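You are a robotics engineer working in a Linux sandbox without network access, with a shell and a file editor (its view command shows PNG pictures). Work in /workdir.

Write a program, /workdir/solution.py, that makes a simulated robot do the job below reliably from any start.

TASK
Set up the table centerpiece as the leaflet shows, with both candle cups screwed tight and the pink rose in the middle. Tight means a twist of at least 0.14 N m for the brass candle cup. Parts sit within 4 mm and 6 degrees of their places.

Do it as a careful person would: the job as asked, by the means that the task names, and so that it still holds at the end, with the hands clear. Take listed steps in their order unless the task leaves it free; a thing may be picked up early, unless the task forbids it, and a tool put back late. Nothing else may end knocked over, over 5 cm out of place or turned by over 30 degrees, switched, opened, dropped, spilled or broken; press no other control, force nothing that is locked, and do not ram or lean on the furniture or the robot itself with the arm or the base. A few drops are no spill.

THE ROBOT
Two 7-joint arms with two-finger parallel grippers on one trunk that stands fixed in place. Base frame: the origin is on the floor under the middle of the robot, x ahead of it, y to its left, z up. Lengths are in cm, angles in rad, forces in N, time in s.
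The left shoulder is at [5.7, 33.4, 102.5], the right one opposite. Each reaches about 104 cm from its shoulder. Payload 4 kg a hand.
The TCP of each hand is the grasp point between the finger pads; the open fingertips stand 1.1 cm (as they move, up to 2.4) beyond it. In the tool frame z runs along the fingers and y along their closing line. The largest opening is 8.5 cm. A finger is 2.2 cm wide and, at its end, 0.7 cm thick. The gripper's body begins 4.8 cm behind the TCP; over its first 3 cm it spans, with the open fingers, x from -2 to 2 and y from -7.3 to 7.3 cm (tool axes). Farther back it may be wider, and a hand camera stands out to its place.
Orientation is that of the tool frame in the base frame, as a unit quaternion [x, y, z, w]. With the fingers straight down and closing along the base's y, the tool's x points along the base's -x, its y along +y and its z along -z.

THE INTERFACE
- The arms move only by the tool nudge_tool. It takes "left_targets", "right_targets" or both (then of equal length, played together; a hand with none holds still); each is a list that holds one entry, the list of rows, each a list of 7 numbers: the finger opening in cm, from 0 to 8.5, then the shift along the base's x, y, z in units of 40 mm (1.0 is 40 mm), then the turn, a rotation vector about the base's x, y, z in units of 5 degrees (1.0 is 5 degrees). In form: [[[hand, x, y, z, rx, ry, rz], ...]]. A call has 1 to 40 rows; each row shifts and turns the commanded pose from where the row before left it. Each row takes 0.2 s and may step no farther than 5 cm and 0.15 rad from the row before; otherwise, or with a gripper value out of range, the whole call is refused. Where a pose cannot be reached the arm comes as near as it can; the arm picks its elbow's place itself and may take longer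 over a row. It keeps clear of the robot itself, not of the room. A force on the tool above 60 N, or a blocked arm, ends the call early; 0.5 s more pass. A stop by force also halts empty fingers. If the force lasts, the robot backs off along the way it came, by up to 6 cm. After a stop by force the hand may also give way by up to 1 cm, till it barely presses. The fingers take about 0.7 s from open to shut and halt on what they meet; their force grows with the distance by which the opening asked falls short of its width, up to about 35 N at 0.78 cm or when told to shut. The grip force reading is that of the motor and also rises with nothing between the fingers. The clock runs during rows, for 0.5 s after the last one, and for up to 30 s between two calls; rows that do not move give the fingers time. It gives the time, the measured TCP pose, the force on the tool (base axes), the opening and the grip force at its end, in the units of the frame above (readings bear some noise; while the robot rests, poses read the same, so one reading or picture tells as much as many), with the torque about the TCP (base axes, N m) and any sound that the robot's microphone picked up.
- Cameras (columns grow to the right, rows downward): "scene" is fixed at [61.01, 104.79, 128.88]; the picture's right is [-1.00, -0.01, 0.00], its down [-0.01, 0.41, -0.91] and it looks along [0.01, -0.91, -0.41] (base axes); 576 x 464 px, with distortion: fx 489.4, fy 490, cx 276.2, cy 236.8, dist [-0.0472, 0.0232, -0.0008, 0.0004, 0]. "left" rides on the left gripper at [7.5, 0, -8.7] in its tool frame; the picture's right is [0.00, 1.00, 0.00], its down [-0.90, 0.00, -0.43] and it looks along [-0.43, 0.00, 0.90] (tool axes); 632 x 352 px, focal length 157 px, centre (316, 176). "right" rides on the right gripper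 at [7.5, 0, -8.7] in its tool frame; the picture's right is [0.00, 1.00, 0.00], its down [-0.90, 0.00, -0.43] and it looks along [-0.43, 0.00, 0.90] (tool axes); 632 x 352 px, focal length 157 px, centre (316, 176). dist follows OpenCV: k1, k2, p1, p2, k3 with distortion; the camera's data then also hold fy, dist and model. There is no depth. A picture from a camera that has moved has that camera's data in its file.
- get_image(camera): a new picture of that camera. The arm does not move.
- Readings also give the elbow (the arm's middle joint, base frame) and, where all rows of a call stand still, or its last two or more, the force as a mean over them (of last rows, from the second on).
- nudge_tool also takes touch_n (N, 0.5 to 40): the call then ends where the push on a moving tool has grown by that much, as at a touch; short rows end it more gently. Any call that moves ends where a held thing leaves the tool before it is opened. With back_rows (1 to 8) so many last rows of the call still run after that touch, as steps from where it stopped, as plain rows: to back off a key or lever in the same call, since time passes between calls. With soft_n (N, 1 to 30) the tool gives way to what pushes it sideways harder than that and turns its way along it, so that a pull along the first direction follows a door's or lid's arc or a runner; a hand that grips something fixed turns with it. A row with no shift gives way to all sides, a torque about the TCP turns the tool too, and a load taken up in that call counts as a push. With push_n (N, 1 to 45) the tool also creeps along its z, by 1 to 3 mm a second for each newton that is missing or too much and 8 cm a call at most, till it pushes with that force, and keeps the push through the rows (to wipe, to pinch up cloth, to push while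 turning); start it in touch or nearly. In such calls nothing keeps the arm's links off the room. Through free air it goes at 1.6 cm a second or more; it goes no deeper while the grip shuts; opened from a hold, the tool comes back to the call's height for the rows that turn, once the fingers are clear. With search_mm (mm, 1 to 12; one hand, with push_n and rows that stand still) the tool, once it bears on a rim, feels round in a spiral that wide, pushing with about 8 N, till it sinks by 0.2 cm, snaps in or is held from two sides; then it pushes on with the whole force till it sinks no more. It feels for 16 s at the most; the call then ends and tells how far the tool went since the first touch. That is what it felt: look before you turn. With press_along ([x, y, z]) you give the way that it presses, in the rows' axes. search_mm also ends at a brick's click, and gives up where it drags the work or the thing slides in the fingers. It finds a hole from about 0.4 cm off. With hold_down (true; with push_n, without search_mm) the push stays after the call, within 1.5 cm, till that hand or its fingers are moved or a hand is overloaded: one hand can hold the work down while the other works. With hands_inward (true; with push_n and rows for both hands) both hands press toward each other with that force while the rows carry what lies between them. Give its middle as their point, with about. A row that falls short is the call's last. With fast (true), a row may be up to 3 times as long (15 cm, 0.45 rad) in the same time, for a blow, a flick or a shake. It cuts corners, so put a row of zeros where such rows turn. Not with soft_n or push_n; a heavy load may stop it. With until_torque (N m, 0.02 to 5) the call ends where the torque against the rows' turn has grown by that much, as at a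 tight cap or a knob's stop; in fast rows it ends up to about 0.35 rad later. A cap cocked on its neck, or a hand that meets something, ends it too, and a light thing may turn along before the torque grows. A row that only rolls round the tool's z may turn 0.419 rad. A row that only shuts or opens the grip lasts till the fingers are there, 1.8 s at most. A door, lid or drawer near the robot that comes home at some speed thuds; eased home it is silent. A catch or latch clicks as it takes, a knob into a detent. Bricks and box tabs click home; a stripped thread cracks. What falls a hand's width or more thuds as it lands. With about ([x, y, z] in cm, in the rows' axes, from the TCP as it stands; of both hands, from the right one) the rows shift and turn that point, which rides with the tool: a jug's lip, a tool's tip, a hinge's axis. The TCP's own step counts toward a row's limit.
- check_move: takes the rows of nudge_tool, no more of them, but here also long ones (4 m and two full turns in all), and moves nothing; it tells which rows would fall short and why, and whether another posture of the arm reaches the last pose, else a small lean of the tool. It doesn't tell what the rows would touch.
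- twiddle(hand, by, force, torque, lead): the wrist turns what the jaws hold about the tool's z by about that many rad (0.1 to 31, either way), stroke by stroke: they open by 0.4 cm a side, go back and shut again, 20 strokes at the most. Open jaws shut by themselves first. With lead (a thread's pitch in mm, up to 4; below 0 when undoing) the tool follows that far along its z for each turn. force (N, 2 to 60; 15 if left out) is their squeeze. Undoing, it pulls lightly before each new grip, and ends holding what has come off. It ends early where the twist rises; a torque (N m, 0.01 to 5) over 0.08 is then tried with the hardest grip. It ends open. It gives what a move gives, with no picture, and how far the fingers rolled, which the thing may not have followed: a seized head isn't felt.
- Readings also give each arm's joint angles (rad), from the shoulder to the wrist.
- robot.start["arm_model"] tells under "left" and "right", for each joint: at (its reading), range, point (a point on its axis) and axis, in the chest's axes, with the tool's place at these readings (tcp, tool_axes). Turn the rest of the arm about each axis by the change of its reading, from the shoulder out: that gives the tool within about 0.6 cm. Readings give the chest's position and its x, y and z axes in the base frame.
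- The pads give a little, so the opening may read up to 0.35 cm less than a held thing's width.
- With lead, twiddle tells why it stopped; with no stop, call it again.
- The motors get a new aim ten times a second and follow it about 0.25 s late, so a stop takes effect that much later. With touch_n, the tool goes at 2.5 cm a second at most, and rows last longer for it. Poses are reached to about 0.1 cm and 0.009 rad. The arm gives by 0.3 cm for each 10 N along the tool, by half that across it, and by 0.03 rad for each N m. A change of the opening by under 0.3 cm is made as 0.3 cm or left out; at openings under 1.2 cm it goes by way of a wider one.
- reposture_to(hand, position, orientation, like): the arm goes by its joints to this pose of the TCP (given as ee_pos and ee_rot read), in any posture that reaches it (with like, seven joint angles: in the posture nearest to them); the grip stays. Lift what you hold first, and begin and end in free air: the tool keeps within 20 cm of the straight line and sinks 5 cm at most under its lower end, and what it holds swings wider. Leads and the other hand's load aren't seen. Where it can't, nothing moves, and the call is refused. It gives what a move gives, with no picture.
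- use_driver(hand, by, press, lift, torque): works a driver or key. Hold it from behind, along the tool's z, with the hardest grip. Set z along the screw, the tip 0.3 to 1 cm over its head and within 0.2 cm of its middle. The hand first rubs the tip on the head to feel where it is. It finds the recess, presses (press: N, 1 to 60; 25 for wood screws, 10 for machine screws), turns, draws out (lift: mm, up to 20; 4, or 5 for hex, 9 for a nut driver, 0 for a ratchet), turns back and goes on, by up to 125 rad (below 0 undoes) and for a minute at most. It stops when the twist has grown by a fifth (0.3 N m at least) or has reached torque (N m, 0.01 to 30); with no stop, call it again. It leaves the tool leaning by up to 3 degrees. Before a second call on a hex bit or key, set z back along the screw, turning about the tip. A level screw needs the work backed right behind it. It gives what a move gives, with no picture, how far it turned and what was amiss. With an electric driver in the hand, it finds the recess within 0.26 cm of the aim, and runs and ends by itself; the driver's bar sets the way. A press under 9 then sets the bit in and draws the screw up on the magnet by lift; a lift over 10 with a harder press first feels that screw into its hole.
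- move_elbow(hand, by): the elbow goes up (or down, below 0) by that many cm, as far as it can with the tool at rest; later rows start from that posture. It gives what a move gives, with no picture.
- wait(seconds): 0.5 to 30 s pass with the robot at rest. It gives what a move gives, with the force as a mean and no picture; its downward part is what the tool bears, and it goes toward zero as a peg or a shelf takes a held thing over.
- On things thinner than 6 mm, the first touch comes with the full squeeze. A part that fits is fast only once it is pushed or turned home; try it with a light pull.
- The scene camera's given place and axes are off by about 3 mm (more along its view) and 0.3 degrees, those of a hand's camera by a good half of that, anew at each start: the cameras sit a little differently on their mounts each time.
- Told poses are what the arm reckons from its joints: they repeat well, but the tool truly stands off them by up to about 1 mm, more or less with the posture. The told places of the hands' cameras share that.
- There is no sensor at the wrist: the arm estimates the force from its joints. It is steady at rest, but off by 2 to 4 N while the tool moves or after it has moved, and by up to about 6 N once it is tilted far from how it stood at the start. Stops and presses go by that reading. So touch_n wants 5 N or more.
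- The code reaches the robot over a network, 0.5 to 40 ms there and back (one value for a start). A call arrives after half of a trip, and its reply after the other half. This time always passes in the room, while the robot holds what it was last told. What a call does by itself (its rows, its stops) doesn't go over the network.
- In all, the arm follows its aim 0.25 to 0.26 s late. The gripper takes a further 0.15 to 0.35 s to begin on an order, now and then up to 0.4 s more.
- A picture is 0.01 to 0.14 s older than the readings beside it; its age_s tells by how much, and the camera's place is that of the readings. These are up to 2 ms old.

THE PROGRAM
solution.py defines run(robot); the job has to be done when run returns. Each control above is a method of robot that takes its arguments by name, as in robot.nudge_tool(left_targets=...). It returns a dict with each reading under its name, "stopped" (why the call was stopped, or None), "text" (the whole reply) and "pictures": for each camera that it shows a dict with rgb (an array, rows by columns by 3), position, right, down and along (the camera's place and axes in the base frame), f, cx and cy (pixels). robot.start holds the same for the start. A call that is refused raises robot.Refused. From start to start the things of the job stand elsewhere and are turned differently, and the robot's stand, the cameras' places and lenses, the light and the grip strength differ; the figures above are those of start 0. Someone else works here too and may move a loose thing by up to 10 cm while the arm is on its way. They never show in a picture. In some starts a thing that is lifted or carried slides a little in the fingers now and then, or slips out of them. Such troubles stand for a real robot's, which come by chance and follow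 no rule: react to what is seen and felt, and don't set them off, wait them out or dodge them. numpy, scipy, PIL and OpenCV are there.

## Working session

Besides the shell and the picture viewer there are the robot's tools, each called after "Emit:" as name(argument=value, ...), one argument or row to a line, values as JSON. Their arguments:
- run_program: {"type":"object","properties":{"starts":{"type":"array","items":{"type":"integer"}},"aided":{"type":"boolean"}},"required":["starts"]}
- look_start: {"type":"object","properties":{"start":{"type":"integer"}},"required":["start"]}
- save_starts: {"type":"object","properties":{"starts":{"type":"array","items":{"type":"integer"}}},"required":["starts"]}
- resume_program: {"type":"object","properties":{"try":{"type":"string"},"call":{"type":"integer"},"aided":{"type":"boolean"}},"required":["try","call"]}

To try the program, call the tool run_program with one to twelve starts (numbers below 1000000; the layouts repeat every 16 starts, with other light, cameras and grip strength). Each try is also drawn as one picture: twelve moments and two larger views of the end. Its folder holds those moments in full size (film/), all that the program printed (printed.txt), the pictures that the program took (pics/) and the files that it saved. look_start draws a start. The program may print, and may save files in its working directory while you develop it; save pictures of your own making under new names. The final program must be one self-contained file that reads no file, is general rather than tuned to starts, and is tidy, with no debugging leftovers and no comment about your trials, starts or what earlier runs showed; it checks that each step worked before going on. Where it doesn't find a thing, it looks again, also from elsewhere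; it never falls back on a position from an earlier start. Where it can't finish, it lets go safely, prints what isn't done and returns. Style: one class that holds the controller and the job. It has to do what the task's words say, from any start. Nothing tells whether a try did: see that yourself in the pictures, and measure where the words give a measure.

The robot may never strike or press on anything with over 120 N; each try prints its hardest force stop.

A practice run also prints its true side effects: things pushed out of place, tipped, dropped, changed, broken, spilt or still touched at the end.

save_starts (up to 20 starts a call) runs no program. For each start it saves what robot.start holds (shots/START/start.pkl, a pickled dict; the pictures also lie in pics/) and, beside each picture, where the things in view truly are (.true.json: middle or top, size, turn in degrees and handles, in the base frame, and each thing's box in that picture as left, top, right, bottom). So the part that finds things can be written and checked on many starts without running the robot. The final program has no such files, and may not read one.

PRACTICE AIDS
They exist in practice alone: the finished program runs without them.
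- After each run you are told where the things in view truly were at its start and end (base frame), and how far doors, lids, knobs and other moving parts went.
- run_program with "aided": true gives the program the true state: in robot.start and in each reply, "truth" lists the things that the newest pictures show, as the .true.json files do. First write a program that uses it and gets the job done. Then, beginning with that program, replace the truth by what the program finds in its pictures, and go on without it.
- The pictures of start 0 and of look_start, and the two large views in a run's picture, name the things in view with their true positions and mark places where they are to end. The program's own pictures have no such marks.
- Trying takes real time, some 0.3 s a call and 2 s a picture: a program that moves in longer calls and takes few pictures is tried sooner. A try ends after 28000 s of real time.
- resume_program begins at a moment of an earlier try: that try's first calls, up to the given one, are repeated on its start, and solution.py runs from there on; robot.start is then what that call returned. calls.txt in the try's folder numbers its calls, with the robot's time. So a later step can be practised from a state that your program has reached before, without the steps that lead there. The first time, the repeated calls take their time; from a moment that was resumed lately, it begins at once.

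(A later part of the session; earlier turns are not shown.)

```bash
cd /workdir && sed -n 500,712p src/c_job.py
```

```text
                    self.travel(routes[0])
                    self.call("wait", seconds=0.5)
                    views.append(self.view(hand))
        self.rest("left")
        self.surveys += 1
        return views + [self.view("scene")]

    @staticmethod
    def slack(thing, spread=1.0):
        """How far a thing at rest may be off: boards and upright parts only slide, others may also tilt."""
        if thing.kind not in PARTS:
            return thing.pose, np.array([spread, spread, 0.02, 1e-4, 1e-4, spread / 15])
        middle, head = middle_of(thing), thing.pose @ shift(z=ROSE_HEAD)
        if abs(thing.pose[Z, Z]) < 0.995:
            if thing.kind == "rose" and head[Z, 3] < TABLE + HEAD_RADIUS + 0.2:
                return shift(*head[:3, 3]), spread * np.array([1, 1, 0.005, 0.1, 0.1, 0.1])
            return middle, spread * np.array([1, 1, 1, 0.1, 0.1, 1e-4])
        tilt = 0.02 if thing.kind == "rose" else 0.003
        return middle, np.array([spread, spread, 0.03, tilt, tilt, 1e-4])

    def stand(self, part):
        """Gives an upright part, or the head of a lying rose, the height of what it rests on."""
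        head = (part.pose @ shift(z=ROSE_HEAD))[:3, 3]
        if part.pose[Z, Z] > 0.995:
            step, ground = STEPS[part.kind], np.append(part.pose[:2, 3], TABLE + 1)
            sunk = [distance(solids_of(board)[0], ground) < 0 for board in self.furnishings[:3]]
            seated = any(length(local(self.base.pose, ground)[:2] - [spot, 0]) < 1.3 for spot in step.places)
            in_rack = {"rose": 0.6, "cup": BOARD}.get(part.kind, 1.2)
            part.pose[Z, 3] = TABLE + (step.home if seated else BOARD if sunk[0] else in_rack * any(sunk))
        elif part.pose[Z, Z] < -0.995:
            part.pose[Z, 3] = TABLE + PARTS[part.kind].drums[-1][2]
        elif part.kind == "rose" and head[Z] < TABLE + HEAD_RADIUS + 1.3:
            head[Z] = TABLE + HEAD_RADIUS
            part.pose = along(head, head - middle_of(part)[:3, 3]) @ shift(z=-ROSE_HEAD)

    def find_boards(self, views):
        """Finds the furnishings; of a board's known place and a new one, that which fits the edges better wins."""
        found = find_furnishings(views)
        if self.furnishings:
            if found[0].pose[:3, X] @ self.base.pose[:3, X] < 0:
                found[0].pose = found[0].pose @ turn(Z, np.pi)
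            boards, others = self.furnishings[:3] + found[:3], [p for p in self.occluders() if p[0].kind not in BOARDS]
            for board in boards:
                refine([board], views, others, [self.slack(board, 2)], (6, 4, 3, 2))
            boards.sort(key=lambda board: -board.support)
            racks = [board for board in boards if board.kind == "rack"]
            second = next(rack for rack in racks if length(rack.pose[:3, 3] - racks[0].pose[:3, 3]) > 14)
            found = [next(board for board in boards if board.kind == "base"), racks[0], second,
                     max(found[3], self.furnishings[3], key=lambda leaflet: min(leaflet.score, 0.4))]
        if min(thing.score for thing in found) < 0.25:
            raise RuntimeError("the base, a rack or the leaflet is not in sight")
        self.furnishings = found

    def survey(self):
        """Looks the table over and finds all things anew; tells whether every part is accounted for."""
        views = self.tour()
        self.find_boards(views)
        self.loose, boards = [], self.furnishings[:3]
        spreads = {camera: spread / (3 if self.calibrated else 1) for camera, spread in MOUNT_SPREADS.items()}
        refine(boards, views, [pair for pair in self.occluders() if pair[0].kind not in PARTS],
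               [self.slack(board, 2) for board in boards], (6, 4, 3, 2, 2), spreads)
        self.table = find_table(views, [solids_of(board)[0] for board in boards])
        for (kind, spot), part in self.mounted.items():
            part.pose = self.place_of(kind, spot)
        for kind, spot in reversed(list(self.mounted)):
            if (HOLDS.get(kind), spot) not in self.mounted and not self.sits(kind, spot, views):
                del self.mounted[kind, spot]
        for kind, step in STEPS.items():
            wanted = len(step.places) - sum(thing.kind == kind for thing in self.standing())
            wanted -= self.held is not None and self.held.part.kind == kind
            self.loose += self.find(kind, wanted, views) if wanted else []
        corrections = refine(boards + self.loose, views, self.occluders(),
                             [self.slack(thing) for thing in boards + self.loose], (3, 2, 2), spreads)
        if not self.calibrated:
            self.corrections, self.calibrated = corrections, True
        count = len(self.loose) + len(self.mounted) + (self.held is not None)
        return count == sum(len(step.places) for step in STEPS.values())

    def find(self, kind, wanted, views):
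        """Up to a number of loose parts of one kind that the pictures bear out."""
        solids = [solid for thing, solid in self.occluders() if thing.kind not in PARTS or thing.kind == kind]
        solids.append(block(shift(z=-0.6) @ self.table.pose, self.table.half))
        found = []
        for part in find_parts(views, kind, wanted + 1, solids):
            self.stand(part)
            refine([part], views, self.occluders(), [self.slack(part)], (4, 3, 2, 2))
            if len(found) < wanted:
                self.orient(part, views)
            twin = any(distance(solids_of(other)[0], middle_of(part)[:3, 3]) < 0.7 for other in found)
            if part.score > 0.3 and part.support > 0.35 and part.score + part.support > 0.9 and not twin:
                part.pink = kind == "rose" and seen_share(views, "pink", head_points(part.pose)) > 0.25
                found.append(part)
        return sorted(found, key=lambda part: -part.score)[:wanted]

    def orient(self, part, views):
        """Settles which way round a fallen part lies."""
        middle = middle_of(part)
        if part.kind == "cup" and part.support < 0.7:
            tips = grid(AZIMUTHS[::2], np.radians([48, 114, 180]), [0])
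            starts = middle @ turn(Z, tips[:, 0]) @ turn(Y, tips[:, 1]) @ np.linalg.inv(middle) @ part.pose
            slack = (middle, np.array([1, 1, 1, 0.1, 0.1, 0.1]))
            refine_from(part, [part.pose, *starts], views, self.occluders(), slack)
        elif part.kind == "rose" and part.support < 0.6:
            other = Record(kind="rose", pose=middle @ turn(Y, np.pi) @ np.linalg.inv(middle) @ part.pose)
            self.stand(other)
            refine([other], views, self.occluders(), [self.slack(other)], (4, 3, 2, 2))
            if other.matched > part.matched and other.support > part.support:
                part.pose, part.support = other.pose, other.support
        elif part.kind == "candle" and part.pose[Z, Z] < 0.9:
            slides = shift(z=np.arange(-3, 3.1, 1.5))
            starts = [*part.pose @ slides, *turned_over(part) @ slides]
            refine_from(part, starts, views, self.occluders(), self.slack(part))
        elif part.kind == "tube" and part.pose[Z, Z] < 0.9:
            solids = [solid for _, solid in self.occluders()]
            part.pose = max(part.pose, turned_over(part), key=lambda pose: end_contrast(views, pose, solids))
        elif part.kind == "tube" and distance(solids_of(self.base)[0], part.pose[:3, 3]) < 0:
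            part.pose = turned_over(part) if bottom_up(views, part.pose) else part.pose

    def sits(self, kind, spot, views):
        """Whether the pictures show a mounted part in its seat; a rose that leans badly counts as loose again."""
        part, home = self.mounted[kind, spot], self.place_of(kind, spot)
        views, solids = [copy(view) for view in views], self.occluders(self.mounted.get(("tube", spot)))
        rim, spreads = shift(z=STEPS[kind].entry - STEPS[kind].home), np.array([0.5, 0.5, 0.2, 0.1, 0.1, 1e-4])
        leans = spin(ring(0.075, 0, 6)) if kind == "rose" else np.eye(4)[None]
        refine_from(part, home @ leans, views, solids, (home @ rim, spreads))
        refine([part, copy(self.base)], views, solids, [(part.pose @ rim, spreads), self.slack(self.base, 0.1)],
               (2, 2, 2), dict.fromkeys(MOUNT_SPREADS, DRIFT))
        offset = np.linalg.inv(home @ rim) @ part.pose @ rim
        lean = np.degrees(np.arccos(min(offset[Z, Z], 1)))
        seated = (part.support > 0.25 and length(offset[:3, 3]) < 1.0 and lean < 10
                  and not (part.doubtful and bottom_up(views, home)))
        if seated and kind == "rose" and not LEAST_LEAN < lean < MOST_LEAN and len(self.bad_leans[spot]) < MOST_RESETS:
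            self.bad_leans[spot].append(np.sign(lean - SET_LEAN) * unit(part.pose[:3, Z] * [1, 1, 0]))
            self.loose.append(self.mounted.pop((kind, spot)))
        else:
            part.pose = home
        return seated

    def sight(self, part, hand):
        """Corrects where a loose part lies on the table, from a hand's close picture and the scene's."""
        before = part.pose
        slack = (shift(*middle_of(part)[:3, 3]), np.array([0.3, 0.3, 0.03, 0.002, 0.002, 0.03]))
        refine([part], [self.view(hand), self.view("scene")], self.occluders(), [slack], (6, 4, 3, 2))
        if part.support < 0.38:
            part.pose = before
            raise RuntimeError(f"the {part.kind} is no longer where it was")

    def watch(self, route):
        """Sends the free hand to where its camera sees a held part and its place from the side; tells if it did."""
        hand = OTHER[route.hand]
        kind = self.held.part.kind
        target = route.target[:3, 3] + [0, 0, STEPS[kind].entry - STEPS[kind].home + 4]
        options = grid(AZIMUTHS, np.radians([45, 60, 75]), (15, 21, 28, 38))
        poses = shift(*target) @ aim(options[:, 0], options[:, 1]) @ shift(z=-options[:, 2])
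        lenses = place(poses, np.array([[7.5, 0, -8.7]]))
        sight = target + (lenses - target) * np.linspace(0.1, 0.9, 24)[:, None]
        tool = carried(shift(z=-4) @ route.path[0], hand_balls(self.state[route.hand + "_width"]))
        blind = (length(sight[:, :, None] - tool[:, :3]) < tool[:, 3] + 0.5).any((1, 2))
        for thing, solid in self.occluders():
            blind |= distance(solid, sight).min(-1) < 0.3
        sideways = np.abs(unit(lenses[:, 0] - target) @ route.path[0, :3, Y])
        solids = self.obstacles() + [solid for joints in route.track[::5] for solid in arm_solids(route.hand, joints)]
        found = self.routes(hand, [poses, poses], np.arange(len(poses)) // 12, self.opening[hand], solids,
                            options[:, 2] / 10 + 3 * (1 - sideways) + 4 * blind, margin=5)
        return any(self.go(post) for post in sorted(found.values(), key=lambda post: post.cost))

    def gauge(self, cameras, with_base=False):
        """Measures how the held part sits in the fingers; tells whether its foot is not where it was thought to be."""
        hand, part = self.held.hand, self.held.part
        views = [self.view(camera) for camera in cameras]
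        spreads = {camera: DRIFT for camera in cameras if camera != hand}
        pads, assumed = self.tcp(hand) @ shift(z=1.3), part.pose
        slack = (pads, IN_FINGERS)
        slacks = [slack, self.slack(self.base, 0.1 if with_base else 0.005)]
        refine([part, self.base], views, self.occluders(), slacks, (8, 6, 4, 3, 2, 2), spreads)
        if self.base.support < 0.3:
            raise RuntimeError("the base is no longer where it was")

        def retry(starts):
            held = np.linalg.inv(starts)[:, Z] @ pads[:, 3] < PARTS[part.kind].drums[0][2] + 0.3
            refine_from(part, [part.pose, *starts[held]], views, self.occluders(), slack)

        if part.support < 0.5:
            slides = grid((-1.5, 0), (-0.8, 0, 0.8), np.radians(np.arange(-21, 22, 7)))
            moves = pads @ shift(z=slides[:, 1]) @ turn(Y, slides[:, 2]) @ np.linalg.inv(pads)
            retry(moves @ assumed @ shift(z=slides[:, 0]))
        # A slide along the part shows only at its ends, so that several are tried, and the first hold too.
        retry(np.array([*part.pose @ shift(z=np.arange(-4, 0, 0.8)), self.tcp(hand) @ self.held.grasped]))
        ends = place(np.linalg.inv(assumed) @ part.pose, grid([0], [0], (0, PARTS[part.kind].drums[-1][2])))
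        # The fingers' own centring is truer than the pictures, but for a slide along the part or a clear tilt.
        if length(ends[:, :2]).max() < STEPS[part.kind].play:
            part.pose = assumed @ shift(z=ends[0, Z])
        self.held.hold = np.linalg.inv(self.tcp(hand)) @ part.pose
        return length(part.pose[:2, 3] - assumed[:2, 3]) > 0.2 or abs(ends[0, Z]) > 0.4

    def tube_offset(self, spot, cameras):
        """Measures a held rose and the tube round it in the same pictures; gives how far aside to set its foot."""
        hand, rose = self.held.hand, self.held.part
        home, views = self.place_of("tube", spot), [self.view(camera) for camera in cameras]
        tube = Record(kind="tube", pose=home)
        slacks = [(self.tcp(hand) @ shift(z=1.3), IN_FINGERS / 4), (home, np.array([0.3, 0.3, 0.05, 2e-3, 2e-3, 1e-4]))]
        refine([rose, tube], views, self.occluders(self.mounted["tube", spot]), slacks, (3, 2, 2),
               {camera: DRIFT for camera in cameras if camera != hand})
        self.held.hold = np.linalg.inv(self.tcp(hand)) @ rose.pose
        # Where a rose leant badly the last time, its foot stood off the middle, which is made good.
        return (tube.pose[:3, 3] - home[:3, 3]) * [1, 1, 0] + 0.1 * sum(self.bad_leans[spot][-1:])

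    # ------------------------------------------------------------ the steps of the job

    def prepare(self, route):
        """Brings an empty hand to the start of a route, opened as that needs, with the other one out of the way."""
        self.rest(OTHER[route.hand])
        if abs(self.opening[route.hand] - route.opening) > 0.1:
```

```bash
cd /workdir/dev && cat lg.sh; cat trace.py; cat ex21.py; cat mkres.py; ls ..; ls
```

```text
# lg.sh run from to [all] : compact log between robot times
f=$(ls -d /workdir/runs/$1*|head -1)/log.txt
awk -v a=$2 -v b=$3 '{ if ($2 ~ /^#/) t=$1; if (t>=a && t<=b) print }' $f | grep -v ' pic ' | if [ "$4" = all ]; then grep -v ' > \(sight\|gauge\|twist\|sits\|watch\|route_for\)'; else grep -v ' \. [lr] \| > \|^        [a-z]*@'; fi | sed 's/  */ /g; s/\[ /[/g; s/ \]/]/g; s/ cpu[0-9.]*//' | cut -c1-230


# ================= development tracer (not part of the final program)
import pickle as _pk, time as _tm, traceback as _tb, functools as _ft
np.set_printoptions(precision=2, suppress=True, linewidth=200)
_NAMES={'cup':'cup','tube':'tube','candle':'taper','rose':'silk','base':'base','rack':'holder','leaflet':'leaf'}
_MID={'cup':1.85,'tube':4.4,'candle':7.5,'rose':8.8,'base':2.25,'rack':1.8,'leaflet':13.25}
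_log=open('log.txt','w',buffering=1)
_G=Record(c=None,truth=None,n=0,calls=0,depth=0)
def L(*a):
    print('%6.1f #%d'%(_G.c.state['time'] if _G.c else 0,_G.calls),' '*_G.depth,*a,file=_log)
def _err(t):
    T=[u for u in (_G.truth or []) if _NAMES[t.kind] in u['name']]
    c=place(t.pose,np.array([[0,0,_MID[t.kind]]]))[0]
    tilt=np.degrees(np.arccos(np.clip(t.pose[2,2],-1,1)))
    s='%s@%s t%.1f'%(t.kind,c,tilt)
    if T:
        u=min(T,key=lambda u:length(c-u['centre']))
        a=tilt-u.get('tilt',0) if t.kind in PARTS else (np.degrees(np.arctan2(t.pose[1,0],t.pose[0,0]))-u['yaw']+45)%90-45
        s+=' ERR%s %.1f'%(c-u['centre'],a)
    return s+' sup%.2f'%getattr(t,'support',-1)
class _Robot:
    def __init__(s,r): s.r=r; s.start=r.start; s.Refused=r.Refused
    def __getattr__(s,name):
        def f(**k):
            try: out=getattr(s.r,name)(**k)
            except s.Refused as e: L('REFUSED',name,str(e)[:80]); raise
            _G.calls+=1
            if out.get('time',0)>2600: raise TimeoutError('dev time limit')
            if out.get('truth') and name=='get_image':
                new={u['name']+str(np.round(u['centre'],-1)):u for u in out['truth']}
                _G.truth=(_G.truth if _G.stamp==_G.c.state['time'] and _G.truth else [])+list(out['truth']); _G.stamp=_G.c.state['time']
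            if name=='get_image':
                _G.n+=1
                pic=out['pictures'][k['camera']]
                _G.pics.append(dict(pic,cam=k['camera'],state={a:b for a,b in _G.c.state.items() if a not in('pictures','text','truth')},truth=out.get('truth'),n=_G.n))
                L('pic',_G.n,k['camera'])
            else:
                h=k.get('hand') or ('left' if 'left_targets' in k else 'right' if 'right_targets' in k else None)
                if h:
                    ex={a:b for a,b in k.items() if a in('touch_n','until_torque','push_n','search_mm','soft_n')}
                    rows=len(k[h+'_targets'][0]) if h+'_targets' in k else name
                    print('%6.1f #%d'%(out['time'],_G.calls),' '*_G.depth,'.',h[0],rows,ex or '',np.array(out[h+'_ee_pos']),'w%.2f'%out[h+'_width'],'F',np.array(out[h+'_ft_force']).round(1),'T',np.array(out[h+'_ft_torque']),(out['stopped'] or '')[:60],out.get('sound') or '',file=_log)
            return out
        return f
_G.stamp=None;_G.pics=[]
def _wrap(name,after=None,before=None):
    f=getattr(Centerpiece,name)
    @_ft.wraps(f)
    def g(self,*a,**k):
        L('>',name,before(self,*a,**k) if before else ''); _G.depth+=1; t=_tm.process_time()
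        try: r=f(self,*a,**k)
        except Exception as e:
            _G.depth-=1; L('!',name,repr(e),after(self,None,*a,**k) if after and name in('sight','gauge') and (name=='sight' or self.held) else ''); raise
        _G.depth-=1
        if after: L('<',name,after(self,r,*a,**k),'cpu%.1f'%(_tm.process_time()-t))
        return r
    setattr(Centerpiece,name,g)
def _way(w): return 'h%.1f t%.0f'%(place(w,np.array([[0,0,1.4]]))[0,2],np.degrees(np.arccos(np.clip(-w[2,2],-1,1))))
def _snap(self):
    _pk.dump(dict(F=self.furnishings,loose=self.loose,mounted=self.mounted,held=self.held,corr=self.corrections,table=self.table,n=_G.n,opening=self.opening,
        state={a:b for a,b in self.state.items() if a not in('pictures','text','truth')}),open('snap%04d.pkl'%_G.calls,'wb'))
    return ''
_wrap('survey',lambda s,r,*a,**k:str(r)+_snap(s)+''.join('\n        '+_err(t)+(' P' if getattr(t,'pink',0) else '')+' sc%.2f'%getattr(t,'score',0) for t in s.standing()))
_wrap('choose',lambda s,r,k:r and '%s %s -> %s %s c%.1f arc%.0f'%(r.pick.hand,_err(r.part),r.set.spot,_way(r.way.tool),r.cost,np.degrees(r.way.arc)),lambda s,k:k+_snap(s))
_wrap('sight',lambda s,r,p,*a,**k:_err(p),lambda s,*a,**k:_snap(s))
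_rf=refine
def refine(things,*a,**k):
    r=_rf(things,*a,**k); thing=things[0]; _G.fit=Record(kind=thing.kind,pose=thing.pose,support=thing.support); _G.fit2=Record(kind=things[-1].kind,pose=things[-1].pose,support=things[-1].support); return r
_wrap('tube_offset',lambda s,r,*a,**k:str(r)+' '+_err(_G.fit)+' | '+_err(_G.fit2),lambda s,*a,**k:_snap(s))
_wrap('sits',lambda s,r,kd,sp,*a,**k:str(r)+' '+_err(_G.fit)+(' RESET' if (kd,sp) not in s.mounted else ''),lambda s,*a,**k:_snap(s))
_wrap('gauge',lambda s,r,*a,**k:str(r)+' '+_err(s.held.part)+' '+_way(np.linalg.inv(s.held.hold))+' | '+_err(s.base),lambda s,*a,**k:_snap(s))
_wrap('watch',lambda s,r,*a,**k:r)
_wrap('route_for_held',lambda s,r,*a,**k:'%s c%.1f arc%.0f'%(r.spot,r.cost,np.degrees(r.arc)))
_wrap('screw',lambda s,r,h,c,a:'turns %.2f'%c.turns)
for _n in('pick','mount','put_aside','let_go','tighten','give_up'): _wrap(_n)
MOST_IN_A_ROW=5
def run(robot):
    _G.c=c=Centerpiece(_Robot(robot))
    try: c.work()
    except Exception: print(_tb.format_exc()[-900:])
    finally:
        _pk.dump(_G.pics,open('views.pkl','wb'))
        print('t=%.0f calls=%d'%(c.state['time'],_G.calls))
def run(robot):
    c=revived(robot);hand,part=c.held.hand,c.held.part;spot=min(STUDS,key=lambda s:length(c.place_of('cup',s)[:3,3]-part.pose[:3,3]))
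    like=c.tcp(hand);np.set_printoptions(precision=2,suppress=True)
    def over(h,a): return c.tool_over(shift(*a)@c.base.pose@shift(spot,0,h),like)
    def at(): return part.pose[:3,3]-c.place_of('cup',spot)[:3,3]+[0,0,3.6]
    for x,y in OFFS:
        c.move(hand,[over(5.0,(x,y,0))],stride=.4)
        c.move(hand,[over(3.2,(x,y,0))],stride=.15,touch_n=9)
        a=at();t=c.state['time']
        c.call('nudge_tool',**{hand+'_targets':[[[0,0,0,0,0,0,0]]*2]},push_n=9,search_mm=6,press_along=[0,0,-1])
        print(a,at(),'%.1fs'%(c.state['time']-t),np.round(c.state[hand+'_ft_force'],1),c.state['stopped'],[l for l in c.state['text'].split('\n') if not l.startswith(('left','right','chest','time'))][:2])
        c.move(hand,[shift(z=1.5)@c.tcp(hand)],stride=.5)
        T=robot.get_image(camera='scene')['truth'];print('   ',[(u['centre'],u.get('tilt'),u['yaw']) for u in T if 'base' in u['name'] or ('cup' in u['name'] and u['centre'][2]>80)])
OFFS=[(0,0),(.2,-.2),(0,0),(-.3,-.3)]
# mkres.py run call script [trace]: solution.py = src + the state of that run at that call + script
import sys,glob,base64,pickle
r,k,script=sys.argv[1],int(sys.argv[2]),sys.argv[3]
f=[f for f in sorted(glob.glob('/workdir/runs/%s/snap*.pkl'%r)) if int(f[-8:-4])<=k][-1];print(f)
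src=''.join(open(f).read() for f in sorted(glob.glob('/workdir/src/*.py')))
if len(sys.argv)>4: src+=open('/workdir/dev/trace.py').read()
src+='''
import pickle,base64
def revived(robot):
    S=pickle.loads(base64.b64decode(%r));c=Centerpiece(robot)
    c.furnishings,c.loose,c.mounted,c.held,c.corrections,c.opening=[S[x] for x in('F','loose','mounted','held','corr','opening')]
    c.table=S.get('table');c.surveys=1;c.calibrated=True;return c
'''%base64.b64encode(pickle.dumps({a:b for a,b in pickle.load(open(f,'rb')).items() if a!='bare'}))
open('/workdir/solution.py','w').write(src+open(script).read())
__pycache__
data
dev
mk.sh
pics
runs
shots
solution.py
src
start0
tr.py
v
cam.py
cupyaw.py
drop.py
drops.py
ed.py
ev.py
ev.sh
ex0.py
ex1.py
ex2.py
ex20.py
ex21.py
ex3.py
ex4.py
ex5.py
ex6.py
ex7.py
ex8.py
ex9.py
fin.py
gst.py
iktest.py
kin.py
lay.py
lg.sh
lib.py
mkres.py
mkset.py
mont.py
par.sh
survey.py
sv.py
t1.py
t10.py
t11.py
t12.py
t13.py
t14.py
t15.py
t16.py
t17.py
t18.py
t19.py
t2.py
t20.py
t21.py
t3.py
t30.py
t31.py
t32.py
t33.py
t34.py
t35.py
t36.py
t37.py
t38.py
t39.py
t4.py
t40.py
t5.py
t6.py
t6s.py
t7.py
t8.py
t9.py
t_geo.py
top.py
trace.py
tries.py
```

```bash
cd /workdir/dev && grep -n "screw\|mount\|search" ../runs/055_start100/log.txt | head -20; awk '{split($2,a,"#"); if (a[2]>=58 && a[2]<=150) print}' ../runs/055_start100/log.txt | grep -v ' pic ' | sed 's/  */ /g; s/\[ /[/g; s/ \]/]/g' | cut -c1-200
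```

```text
68:  93.3 #55  > mount 
89: 132.0 #70   . l 2 {'push_n': 9, 'search_mm': 6} [74.25 36.39 81.95] w2.89 F [-1.1 -1.6 12.6] T [-0.22  0.3   0.04]  
90: 132.0 #70   > screw 
136: 258.3 #116    . l 15 {'until_torque': 0.24} [74.33 37.77 81.8 ] w2.96 F [-1.9  3.3  3.7] T [-0.51  0.16 -0.21] stopped in row 15 (left hand): the torque grew by the amount 
144: 279.7 #124    . l 16 {'until_torque': 0.24} [74.26 37.63 81.85] w2.89 F [-4.3  0.2  2.7] T [-0.4   0.1   0.05] stopped in row 15 (left hand): the torque grew by the amount 
149: 291.9 #129    . l 16 {'until_torque': 0.24} [74.25 37.84 81.83] w2.96 F [-3.4  1.6  1.7] T [-0.33 -0.27  0.08] stopped in row 16 (left hand): the torque grew by the amount 
153: 302.2 #133    . l 15 {'until_torque': 0.24} [74.16 37.71 81.84] w2.93 F [-6.  -0.2  4.5] T [-0.15 -0.21  0.3 ] stopped in row 14 (left hand): the torque grew by the amount 
168: 338.1 #147   < screw turns 4.73 cpu0.5
200: 363.6 #166  > mount 
226: 389.8 #185   > screw 
247: 475.1 #206    . l 30 {'until_torque': 0.24} [53.23 15.02 81.56] w2.96 F [-0.8  1.6  0.4] T [-0.32  0.19  0.  ] stopped in row 17 (left hand): the torque grew by the amount 
252: 489.4 #211    . l 30 {'until_torque': 0.24} [53.38 15.01 81.55] w2.85 F [0.7 0.3 2.5] T [-0.09  0.2  -0.33] stopped in row 3 (left hand): the torque grew by the amount  
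253: 490.3 #212    . l 28 {'until_torque': 0.24} [53.29 15.07 81.56] w2.89 F [-0.6  1.   2. ] T [-0.18  0.01 -0.08] stopped in row 2 (left hand): the torque grew by the amount  
254: 491.1 #213    . l 28 {'until_torque': 0.24} [53.4  15.   81.54] w2.89 F [0.8 2.6 1.2] T [-0.6   0.02 -0.07] stopped in row 2 (left hand): the torque grew by the amount  
255: 491.9 #214    . l 28 {'until_torque': 0.24} [53.3  15.06 81.54] w2.89 F [-0.7  3.6  1.7] T [-0.53  0.18 -0.2 ] stopped in row 2 (left hand): the torque grew by the amount  
257: 492.8 #215   < screw turns 3.07 cpu0.2
367: 617.7 #296  > mount 
416: 660.3 #326  > mount 
465: 699.9 #356  > mount 
515: 743.3 #387  > mount 
 101.3 #60 < gauge False cup@[75.44 37.14 86.87] t0.3 ERR[0.04 -0.06 0.07] 0.3 sup0.77 h3.0 t48 | base@[64.42 26.17 76.24] t0.0 ERR[0.12 -0.03 0.04] -0.0 sup0.89 cpu0.5
 103.8 #61 . l 4 {'touch_n': 9} [74.61 36.35 85.5] w2.89 F [-0.1 0.6 3.4] T [-0.41 0.57 -0.31] 
 105.8 #62 . l 4 {'touch_n': 9} [74.61 36.24 83.68] w2.89 F [-0.9 -1.7 2.7] T [-0.27 0.4 -0.21] 
 105.8 #62 > gauge 
 105.8 #65 < gauge False cup@[75.4 37.02 81.47] t0.1 ERR[0.1 -0.08 -0.03] 0.1 sup0.68 h3.1 t48 | base@[64.42 26.17 76.24] t0.0 ERR[0.12 -0.03 0.04] -0.0 sup0.85 cpu0.5
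 110.5 #66 . l 18 {'touch_n': 9} [75.18 35.81 82.49] w2.89 F [-0.4 -2.2 4.6] T [-0.08 0.63 0.14] stopped in row 18 (left hand): the force on the tool changed 
 111.4 #67 . l 2 [75.08 35.85 82.93] w2.89 F [0.2 -1.8 1.3] T [0.02 0.46 0.07] 
 112.3 #68 . l 2 {'touch_n': 9} [74.61 36.26 83.1] w2.89 F [0.7 -1.9 2.4] T [-0.13 0.56 0.21] 
 114.7 #69 . l 15 {'touch_n': 9} [74.62 36.35 82.31] w2.89 F [-1.5 -2.7 2.5] T [-0.26 0.46 -0.14] stopped in row 10 (left hand): the force on the tool changed 
 132.0 #70 . l 2 {'push_n': 9, 'search_mm': 6} [74.25 36.39 81.95] w2.89 F [-1.1 -1.6 12.6] T [-0.22 0.3 0.04] 
 132.0 #70 > screw 
 135.6 #71 . l 15 {'until_torque': 0.6} [74.27 37.92 81.93] w2.89 F [-5.1 0.6 12.2] T [-0.2 0.24 0.] 
 137.3 #72 . l 2 [74.27 37.91 81.93] w4.22 F [-4.3 1.8 4.3] T [-0.27 0.17 0.05] 
 140.9 #73 . l 15 [74.26 36.55 81.75] w4.22 F [-1.6 0.8 9.1] T [-0.22 0.26 -0.24] 
 142.6 #74 . l 2 [74.25 36.41 81.88] w2.93 F [0.1 -0.9 11.5] T [-0.32 0.41 -0.21] 
 146.3 #75 . l 15 {'until_torque': 0.6} [74.25 37.91 81.86] w2.89 F [-3.7 0. 12.2] T [-0.19 -0.15 0.01] 
 148.1 #76 . l 2 [74.25 37.9 81.86] w4.22 F [-3. 2.4 2.9] T [-0.31 -0.06 -0.06] 
 151.7 #77 . l 15 [74.27 36.63 81.77] w4.26 F [-1.5 0.8 8.3] T [-0.11 0.25 -0.54] 
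 153.2 #78 . l 2 [74.31 36.49 81.89] w2.96 F [-1.5 -1.9 10.5] T [-0.07 0.36 -0.33] 
 156.8 #79 . l 15 {'until_torque': 0.6} [74.3 37.87 81.85] w2.93 F [-1.2 -2.4 11.3] T [-0.37 -0.08 -0.15] 
 158.5 #80 . l 2 [74.31 37.86 81.85] w4.26 F [-2.9 2. 1.4] T [-0.46 -0.09 -0.13] 
 162.0 #81 . l 15 [74.07 36.79 81.69] w4.29 F [-2.9 2.3 9.2] T [-0.35 0.2 -0.44] 
 163.8 #82 . l 2 [74.19 36.5 81.88] w2.96 F [-1. -1.4 12.4] T [-0.09 0.52 -0.48] 
 167.4 #83 . l 15 {'until_torque': 0.6} [74.2 37.98 81.84] w2.96 F [-1.3 -3.2 15.7] T [-0.16 0.06 -0.06] 
 169.2 #84 . l 2 [74.21 37.96 81.84] w4.14 F [-2.6 1.9 4.4] T [-0.17 0.03 -0.05] 
 172.8 #85 . l 15 [74.09 36.88 81.74] w4.26 F [-2.3 -0.1 12.4] T [-0.28 0.35 -0.23] 
 174.7 #86 . l 2 [74.27 36.64 81.88] w2.96 F [-0.9 -2.3 12.5] T [-0.26 0.26 -0.35] 
 178.3 #87 . l 15 {'until_torque': 0.6} [74.24 37.94 81.85] w2.96 F [1.2 -2.8 16.2] T [-0.28 0.08 -0.17] 
 180.0 #88 . l 2 [74.25 37.92 81.84] w4.26 F [-2.1 3.4 4.6] T [-0.24 0.15 -0.16] 
 183.6 #89 . l 15 [73.88 37. 81.7] w3.95 F [-7.1 0.7 14.9] T [-0.47 0.43 -0.53] 
 184.3 #90 . l 1 [73.95 36.94 81.72] w3.99 F [-9. 5.7 14.3] T [-0.42 0.45 -0.31] 
 186.1 #91 . l 2 [74.2 36.58 81.86] w2.93 F [-5.3 2. 14.] T [-0.09 0.42 -0.4] 
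 189.8 #92 . l 16 {'until_torque': 0.6} [74.23 37.97 81.86] w2.93 F [-8. 2.1 19.] T [-0.15 0.45 -0.11] 
 191.6 #93 . l 2 [74.23 37.97 81.85] w4.26 F [-3. 2.3 5.7] T [-0.14 0.3 -0.08] 
 195.3 #94 . l 16 [74.23 36.85 81.8] w3.88 F [-4.7 4.1 16.] T [-0.07 0.38 -0.36] 
 196.8 #95 . l 2 [74.29 36.68 81.86] w2.85 F [-4.2 0.7 17.6] T [0.12 0.6 -0.3] 
 200.6 #96 . l 16 {'until_torque': 0.6} [74.32 37.86 81.86] w2.85 F [-3.3 0.7 18.7] T [-0.23 0.1 -0.09] 
 202.7 #97 . l 2 [74.32 37.86 81.86] w4.22 F [-1.9 2.1 3.4] T [-0.31 0.12 -0.18] 
 206.3 #98 . l 15 [74.33 36.78 81.75] w4.29 F [-3.4 2.4 16.6] T [0.01 0.3 -0.16] 
 208.1 #99 . l 2 [74.3 36.68 81.87] w2.89 F [-2.4 1.1 19.6] T [0.04 0.65 -0.02] 
 211.6 #100 . l 15 {'until_torque': 0.6} [74.32 37.88 81.85] w2.89 F [-6.4 -0.8 19.8] T [-0.26 -0.16 0.1] 
 213.4 #101 . l 2 [74.33 37.85 81.76] w4.22 F [-4.2 0.9 2.8] T [-0.38 -0.24 0.07] 
 217.1 #102 . l 16 [74.36 36.64 81.76] w4.26 F [-0.6 3.7 15.7] T [-0.1 0.43 -0.5] 
 218.8 #103 . l 2 [74.24 36.67 81.89] w2.89 F [-4.2 3.2 19.1] T [-0.11 0.4 -0.52] 
 222.5 #104 . l 15 {'until_torque': 0.6} [74.28 37.91 81.85] w2.89 F [-10. 0.7 22.4] T [-0.34 -0.16 0.11] 
 224.6 #105 . l 2 [74.27 37.91 81.84] w4.22 F [-4.5 1.7 3.2] T [-0.31 -0.15 0.07] 
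 228.4 #106 . l 15 [74.28 36.9 81.73] w3.91 F [-4.8 5.9 21.8] T [-0.24 0.36 -0.56] 
 229.9 #107 . l 2 [74.31 36.74 81.85] w2.93 F [-3.8 3.9 23.1] T [-0.04 0.37 -0.43] 
 234.0 #108 . l 16 {'until_torque': 0.6} [74.35 37.82 81.82] w2.93 F [-7. 2.6 25.5] T [-0.59 0.45 -0.33] 
 236.2 #109 . l 2 [74.35 37.82 81.81] w4.26 F [-2.8 3.6 2.9] T [-0.42 0.29 -0.28] 
 239.8 #110 . l 15 [74.33 36.9 81.75] w3.95 F [-5.6 5.7 25.5] T [0.12 0.36 -0.56] 
 241.7 #111 . l 2 [74.34 36.77 81.85] w2.93 F [-3.5 4.6 25.7] T [0.17 0.39 -0.49] 
 246.1 #112 . l 15 {'until_torque': 0.6} [74.35 37.78 81.83] w2.93 F [-6. 0.3 28.8] T [-0.44 0.33 -0.06] 
 248.2 #113 . l 2 [74.35 37.78 81.83] w4.26 F [-2.1 2. 3.8] T [-0.27 0.24 -0.07] 
 251.9 #114 . l 15 [74.32 36.91 81.71] w3.95 F [-2.6 5.5 29.3] T [0.04 0.49 -0.15] 
 253.4 #115 . l 2 [74.35 36.76 81.83] w2.96 F [-3.4 4.2 30.7] T [-0.12 0.53 -0.25] 
 258.3 #116 . l 15 {'until_torque': 0.24} [74.33 37.77 81.8] w2.96 F [-1.9 3.3 3.7] T [-0.51 0.16 -0.21] stopped in row 15 (left hand): the torque grew by the amount 
 259.6 #117 . l 2 [74.3 37.79 81.74] w4.26 F [-2. 2.9 3.8] T [-0.33 0.13 -0.18] 
 263.1 #118 . l 15 [74.34 36.52 81.77] w4.29 F [-1.5 0.8 7.4] T [-0.31 0.43 -0.25] 
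 264.8 #119 . l 2 [74.24 36.61 81.87] w2.89 F [-3.1 -0.4 7.7] T [-0.13 0.31 -0.16] 
 268.4 #120 . l 15 {'until_torque': 0.24} [74.3 37.93 81.85] w2.89 F [-8.3 4.1 10.9] T [-0.35 -0.02 -0.27] 
 270.2 #121 . l 2 [74.29 37.92 81.84] w4.22 F [-3.4 3.1 2.3] T [-0.53 -0.07 -0.23] 
 273.9 #122 . l 16 [74.41 36.69 81.73] w4.26 F [-2.4 5.1 8.1] T [-0.32 0.46 -0.46] 
 275.8 #123 . l 2 [74.39 36.63 81.85] w2.89 F [-4.7 1.2 11.6] T [-0.21 0.52 -0.4] 
 279.7 #124 . l 16 {'until_torque': 0.24} [74.26 37.63 81.85] w2.89 F [-4.3 0.2 2.7] T [-0.4 0.1 0.05] stopped in row 15 (left hand): the torque grew by the amount 
 280.8 #125 . l 3 {'until_torque': 0.24} [74.36 37.84 81.83] w2.89 F [-1.9 -1.1 5.6] T [-0.04 -0.12 0.15] 
 282.5 #126 . l 2 [74.36 37.84 81.83] w4.22 F [-2.7 1.8 2.2] T [-0.23 -0.1 0.1] 
 286.2 #127 . l 15 [74.18 36.9 81.75] w4.26 F [-2. 1.5 4.] T [-0.1 0.5 -0.16] 
 287.9 #128 . l 2 [74.28 36.61 81.87] w2.96 F [-0.1 -2. 5.] T [0.07 0.4 -0.13] 
 291.9 #129 . l 16 {'until_torque': 0.24} [74.25 37.84 81.83] w2.96 F [-3.4 1.6 1.7] T [-0.33 -0.27 0.08] stopped in row 16 (left hand): the torque grew by the amount 
 293.2 #130 . l 2 [74.25 37.84 81.83] w4.14 F [-3.6 1.8 1.4] T [-0.35 -0.21 0.06] 
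 296.8 #131 . l 15 [74.33 36.43 81.77] w4.14 F [0.7 -0.6 6.3] T [-0.58 0.5 -0.19] 
 298.8 #132 . l 2 [74.23 36.59 81.82] w2.93 F [0.7 0.2 7.7] T [-0.34 0.57 -0.03] 
 302.2 #133 . l 15 {'until_torque': 0.24} [74.16 37.71 81.84] w2.93 F [-6. -0.2 4.5] T [-0.15 -0.21 0.3] stopped in row 14 (left hand): the torque grew by the amount 
 303.3 #134 . l 3 {'until_torque': 0.24} [74.27 37.91 81.84] w2.93 F [-5.3 -0.3 8.8] T [0.02 -0.18 0.21] 
 305.0 #135 . l 2 [74.27 37.9 81.83] w4.26 F [-4.9 1.5 4.3] T [-0.05 -0.15 0.17] 
 308.7 #136 . l 15 [74.21 36.87 81.7] w4.29 F [-2.9 2.7 3.6] T [-0.15 0.27 -0.39] 
 310.2 #137 . l 2 [74.33 36.63 81.85] w2.96 F [-2.1 0.1 5.4] T [-0.21 0.3 -0.36] 
 315.0 #138 . l 15 {'until_torque': 0.24} [74.33 37.85 81.81] w2.96 F [-2.7 -0.7 11.4] T [-0.48 0. -0.16] 
 316.7 #139 . l 2 [74.34 37.85 81.8] w4.14 F [-2.3 2.5 2.4] T [-0.53 -0.08 -0.14] 
 320.4 #140 . l 15 [74.29 36.8 81.69] w4.22 F [-0.4 -0.3 10.9] T [-0.15 0.51 -0.36] 
 322.1 #141 . l 2 [74.27 36.68 81.84] w2.93 F [-0.2 -1. 12.] T [-0.05 0.4 -0.15] 
 325.8 #142 . l 15 {'until_torque': 0.24} [74.28 37.9 81.82] w2.93 F [-4. -2. 15.7] T [0.09 0.1 0.02] 
 327.7 #143 . l 2 [74.28 37.89 81.82] w4.26 F [-2.2 1. 2.5] T [-0.02 0.06 0.02] 
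 331.9 #144 . l 15 [74.34 36.78 81.71] w4.22 F [-2.8 1.7 14.5] T [-0.14 0.45 -0.4] 
 333.8 #145 . l 2 [74.31 36.71 81.81] w2.89 F [-2.7 -0.3 17.1] T [-0.37 0.58 -0.17] 
 337.3 #146 . l 15 {'until_torque': 0.24} [74.34 37.82 81.78] w2.89 F [-3.8 -2.9 17.9] T [-0.35 0.04 -0.04] 
 338.1 #147 . l 1 [74.32 37.85 81.77] w2.89 F [-4. -3.5 19.5] T [-0.36 -0.06 0.03] 
 338.1 #147 < screw turns 4.73 cpu0.5
 338.1 #147 > let_go 
 339.8 #148 . l 2 [74.4 37.88 81.74] w4.79 F [-2.1 1.5 1.] T [-0.58 0.02 -0.01] 
 341.5 #149 . l 6 [70.84 41.39 84.37] w4.79 F [-1.2 2.1 2.1] T [-0.42 0.12 -0.1] 
 342.4 #150 . l 2 [71.21 41.11 85.69] w4.79 F [-2.6 2. 2.8] T [-0.26 0.07 0.05] 
```

```bash
cd /workdir/dev && cat cupyaw.py; cat lib.py; cat drop.py; cat ../src/a_geometry.py | sed -n 1,140p
```

```text
# true yaw of each cup just before and after it is screwed down (aided runs)
import pickle,glob,sys,re
import numpy as np
for d in sorted(glob.glob('/workdir/runs/%s_*'%sys.argv[1])):
    P={p['n']:p for p in pickle.load(open(d+'/views.pkl','rb'))};L=open(d+'/log.txt').read().split('\n');out=[]
    for i,l in enumerate(L):
        if '> screw' in l:
            j=next(k for k in range(i,len(L)) if '< screw' in L[k] or '! screw' in L[k])
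            a=[int(x.split('pic')[1].split()[0]) for x in L[:i] if ' pic ' in x][-3:];b=[int(x.split('pic')[1].split()[0]) for x in L[j:] if ' pic ' in x][:3]
            xy=np.array([float(x) for x in re.search(r'\[([^]]*)\]',L[i-1]).group(1).split()][:2])
            def yaw(ns):
                T=[u for n in ns for u in P[n]['truth'] or []]
                u=min([u for u in T if 'cup' in u['name']],key=lambda u:np.linalg.norm(u['centre'][:2]-xy))
                return u['yaw']-[u for u in T if 'base' in u['name']][0]['yaw']
            last=[(re.search(r'T \[([^]]*)\]',x).group(1).split()[2],(re.search(r'row (\d+)',x) or [0,'-'])[1]) for x in L[j-3:j] if ' T [' in x]
            out.append('%+4.0f turns%s %s'%((yaw(a)-yaw(b)+180)%360-180,L[j].split('turns')[-1].split()[0],' '.join('%s/r%s'%t for t in last)))
    print(d[-11:],' || '.join(out))
import pickle,time,glob,sys,os
import numpy as np
np.set_printoptions(precision=2,suppress=True,linewidth=170)
SRC=''.join(open(f).read() for f in sorted(glob.glob('/workdir/src/*.py')))
open('/tmp/sol_%d.py'%os.getpid(),'w').write(SRC)
exec(compile(SRC,'/tmp/sol_%d.py'%os.getpid(),'exec'))
def robot_balls(st): return np.concatenate([arm_balls(h,np.array(st[h+'_joint angles']),hand_balls(st[h+'_width'])) for h in HANDS])
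def load(s):
    d=pickle.load(open(f'/workdir/data/s{s}.pkl','rb'))
    return [make_view(v['cam'],v,robot_balls(v['state']),np.eye(4)) for v in d['views']],d['truth']
def u8(c): return (np.clip(c*185,0,255)[...,::-1]).astype(np.uint8).copy()
def sheet(ims,cols,out='/workdir/v/a.png'):
    H=max(i.shape[0] for i in ims);W=max(i.shape[1] for i in ims)
    ims=[cv2.copyMakeBorder(i,0,H-i.shape[0],0,W-i.shape[1],0) for i in ims]
    while len(ims)%cols: ims.append(0*ims[0])
    cv2.imwrite(out,np.vstack([np.hstack(ims[i:i+cols]) for i in range(0,len(ims),cols)]))
def run_dir(n): return glob.glob('/workdir/runs/%s*'%n)[0]
def run_pics(n): return {p['n']:p for p in pickle.load(open(run_dir(n)+'/views.pkl','rb'))}
def run_snap(n,k=None):
    fs=sorted(glob.glob(run_dir(n)+'/snap*.pkl'))
    if k is not None: fs=[f for f in fs if int(f[-8:-4])<=k]
    return pickle.load(open(fs[-1],'rb'))
def pview(p,corr=None): return make_view(p['cam'],p,robot_balls(p['state']),np.eye(4) if corr is None else corr[p['cam']])
def overlay(v,things,centre,half=12,size=400,solids=(),reach=3):
    c=project(v,np.array([centre]))[0];d=local(v.pose,np.array([centre]))[0,2];r=half*v.lens[0,0]/d;k=size/(2*r)
    M=np.array([[k,0,size/2-k*c[0]],[0,k,size/2-k*c[1]]]);im=cv2.warpAffine(u8(v.colour),M,(size,size),flags=cv2.INTER_CUBIC)
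    P=lambda q:tuple(np.round((M@np.r_[q,1])*8).astype(int))
    for t in things:
        for col,pts,n in contour(v,t):
            for q in project(v,pts): cv2.circle(im,P(q),4,(255,128,0),-1,cv2.LINE_AA,3)
        e=edges(v,t,list(solids),reach)
        for row,q in zip(e,project(v,e[:,:3])):
            cv2.circle(im,P(q),8,(0,255,0),-1,cv2.LINE_AA,3)
            if row[6]>.2: cv2.circle(im,P(q+row[3:5]*row[5]),8,(0,0,255),-1,cv2.LINE_AA,3)
    return im
class Fake:
    Refused=KeyError
    def __init__(s,st): s.start=st
def revive(r,k):
    S=run_snap(r,k);c=Centerpiece(Fake(S['state']))
    c.furnishings,c.loose,c.mounted,c.held,c.corrections,c.opening=[S[x] for x in('F','loose','mounted','held','corr','opening')];c.table=S.get('table',c.table)
    c.surveys=1;c.calibrated=True;c.n=S['n'];return c

# practice only: lets go of some parts during their first lift, to exercise the recovery
_mv=Centerpiece.move
_D=Record(rng=None,left=None)
def _move(self,hand,keys,stride=3.0,**k):
    if _D.rng is None:
        _D.rng=np.random.default_rng(int(abs(self.robot.start['left_ee_pos'][0]*1e4+self.robot.start['right_joint angles'][0]*1e6))+SEED);_D.left=dict(DROPS)
    if self.holds(hand) and stride==1.5 and not k and _D.left.get(self.held.part.kind,0) and not getattr(self.held.part,'dropped',0) and _D.rng.random()<.75:
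        _D.left[self.held.part.kind]-=1;h=_D.rng.uniform(0,5)
        _mv(self,hand,[shift(z=h)@self.tcp(hand)],stride=1.5)
        L('DROP',_err(self.held.part),'h%.1f'%(h+4))
        self.state=self.robot.nudge_tool(**{hand+'_targets':[[[4.5,0,0,.1,0,0,0]]*3]})
        self.grip(hand,0)
    return _mv(self,hand,keys,stride,**k)
Centerpiece.move=_move
_ec=end_contrast
def end_contrast(*a): return _ec(*a)*(-1 if globals().get('WRONG') and _G.c.surveys<=2 else 1)
"""Sets up the table centerpiece in the leaflet's order: cups, tubes, candles, roses.

Lengths are in cm. A pose is a 4 x 4 matrix, and most helpers take whole stacks of them.
"""
import itertools
from contextlib import suppress
from copy import copy
from types import SimpleNamespace as Record

import cv2
import numpy as np
from scipy import ndimage
from scipy.spatial.transform import Rotation

X, Y, Z = 0, 1, 2
HANDS = ("left", "right")
OTHER = {"left": "right", "right": "left"}

# ---------------------------------------------------------------- poses


def turn(axis, angle):
    """The rotation about a coordinate axis."""
    angle = np.asarray(angle, float)
    pose = np.tile(np.eye(4), angle.shape + (1, 1))
    i, j = (axis + 1) % 3, (axis + 2) % 3
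    pose[..., i, i] = pose[..., j, j] = np.cos(angle)
    pose[..., j, i] = np.sin(angle)
    pose[..., i, j] = -np.sin(angle)
    return pose


def shift(x=0.0, y=0.0, z=0.0):
    offset = np.stack(np.broadcast_arrays(x, y, z), -1)
    pose = np.tile(np.eye(4), offset.shape[:-1] + (1, 1))
    pose[..., :3, 3] = offset
    return pose


def spin(vector):
    """The rotation that a rotation vector stands for."""
    pose = np.tile(np.eye(4), vector.shape[:-1] + (1, 1))
    pose[..., :3, :3] = Rotation.from_rotvec(vector.reshape(-1, 3)).as_matrix().reshape(vector.shape + (3,))
    return pose


def place(pose, points):
    """Points given in the frame of a pose, in the frame that holds the pose."""
    return points @ pose[..., :3, :3].swapaxes(-1, -2) + pose[..., None, :3, 3]


def local(pose, points):
    return (points - pose[:3, 3]) @ pose[:3, :3]


def length(vectors):
    return np.linalg.norm(vectors, axis=-1)


def unit(vectors):
    return vectors / np.maximum(length(vectors), 1e-9)[..., None]


def wrap(angle):
    return (angle + np.pi) % (2 * np.pi) - np.pi


def difference(start, end):
    """The shift and the rotation vector from one pose to another, in base axes."""
    change = end[..., :3, :3] @ start[..., :3, :3].swapaxes(-1, -2)
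    vector = Rotation.from_matrix(change.reshape(-1, 3, 3)).as_rotvec().reshape(change.shape[:-1])
    return end[..., :3, 3] - start[..., :3, 3], vector


def between(start, end, stride=2.0, sweep=0.08):
    """Evenly spaced poses after start, up to end, along a new third last axis."""
    step, vector = difference(start, end)
    count = int(max(length(step).max() / stride, length(vector).max() / sweep)) + 1
    share = np.arange(1, count + 1)[:, None] / count
    poses = spin(vector[..., None, :] * share) @ start[..., None, :, :]
    poses[..., :3, 3] = start[..., None, :3, 3] + step[..., None, :] * share
    return poses


def through(keys, stride=2.0, sweep=0.08):
    """Evenly spaced poses along the straight lines through key poses."""
    keys = np.broadcast_arrays(*keys)
    legs = [between(a, b, stride, sweep) for a, b in zip(keys, keys[1:])]
    return np.concatenate([keys[0][..., None, :, :]] + legs, -3)


def aim(azimuth, lean):
    """A tool that leans from straight down toward an azimuth, with its camera on top."""
    return turn(Z, azimuth) @ turn(Y, np.pi - lean) @ turn(Z, np.pi)


def along(foot, axis):
    """A pose at foot whose z is the given axis."""
    axis = unit(np.asarray(axis, float))
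    return shift(*foot) @ turn(Z, np.arctan2(axis[Y], axis[X])) @ turn(Y, np.arccos(np.clip(axis[Z], -1, 1)))


# ---------------------------------------------------------------- the robot's arms

SHOULDER = {"left": np.array([6.0, 33.0, 102.5]), "right": np.array([6.0, -33.0, 102.5])}
UPPER_ARM, FOREARM, HAND_LENGTH = 42.08, 31.43, 30.95
LINKS = ((0, 0), (0, 0), (1.18, 0), (0, UPPER_ARM), (-1.28, 0), (0, FOREARM), (0, 0))
SIDE = {"left": 1, "right": -1}
JOINT_SIGN = {"left": np.array([-1, 1, 1, 1, 1, 1, 1]), "right": np.array([1, 1, -1, 1, -1, 1, -1])}
JOINT_LOW = np.array([-3.054, -2.199, -3.054, 0.035, -3.054, -2.042, -3.054])
JOINT_HIGH = np.array([3.054, 2.199, 3.054, 2.53, 3.054, 2.042, 3.054])
LINK_RADIUS = 5.3
REACH = 72.3


def forward(hand, joints):
    """The frames of the seven joints and of the TCP."""
    angles = joints * JOINT_SIGN[hand]
    frame, frames = shift(*SHOULDER[hand]), []
    for i, (aside, link) in enumerate(LINKS):
        frame = frame @ shift(y=aside * SIDE[hand], z=link) @ turn(Y if i % 2 else Z, angles[..., i])
        frames.append(frame)
    return frames + [frame @ shift(z=HAND_LENGTH) @ turn(Z, np.pi)]


def inverse(hand, pose, swivel, flip):
    """Rough joint angles for a pose; swivel swings the elbow outward from on top, flip (+-1) bends the wrist."""
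    reach = wrist_offset(hand, pose)
    bend = np.arccos(np.clip((length(reach) ** 2 - UPPER_ARM ** 2 - FOREARM ** 2) / (2 * UPPER_ARM * FOREARM), -1, 1))
    heading = np.arctan2(reach[..., Y], reach[..., X])
    upper = (turn(Z, heading) @ turn(Y, np.arccos(unit(reach)[..., Z])) @ turn(Z, -swivel * SIDE[hand])
             @ turn(Y, -np.arctan2(FOREARM * np.sin(bend), UPPER_ARM + FOREARM * np.cos(bend))))
    wrist = (upper @ turn(Y, bend)).swapaxes(-1, -2)[..., :3, :3] @ (pose @ turn(Z, np.pi))[..., :3, :3]

    def euler(m, sign):
        return (np.arctan2(sign * m[..., Y, Z], sign * m[..., X, Z]), sign * np.arccos(np.clip(m[..., Z, Z], -1, 1)),
                np.arctan2(sign * m[..., Z, Y], -sign * m[..., Z, X]))

    ahead = np.where(upper[..., X, Z] * np.cos(heading) + upper[..., Y, Z] * np.sin(heading) < 0, -1, 1)
    return np.stack(np.broadcast_arrays(*euler(upper, ahead), bend, *euler(wrist, flip)), -1) * JOINT_SIGN[hand]
```

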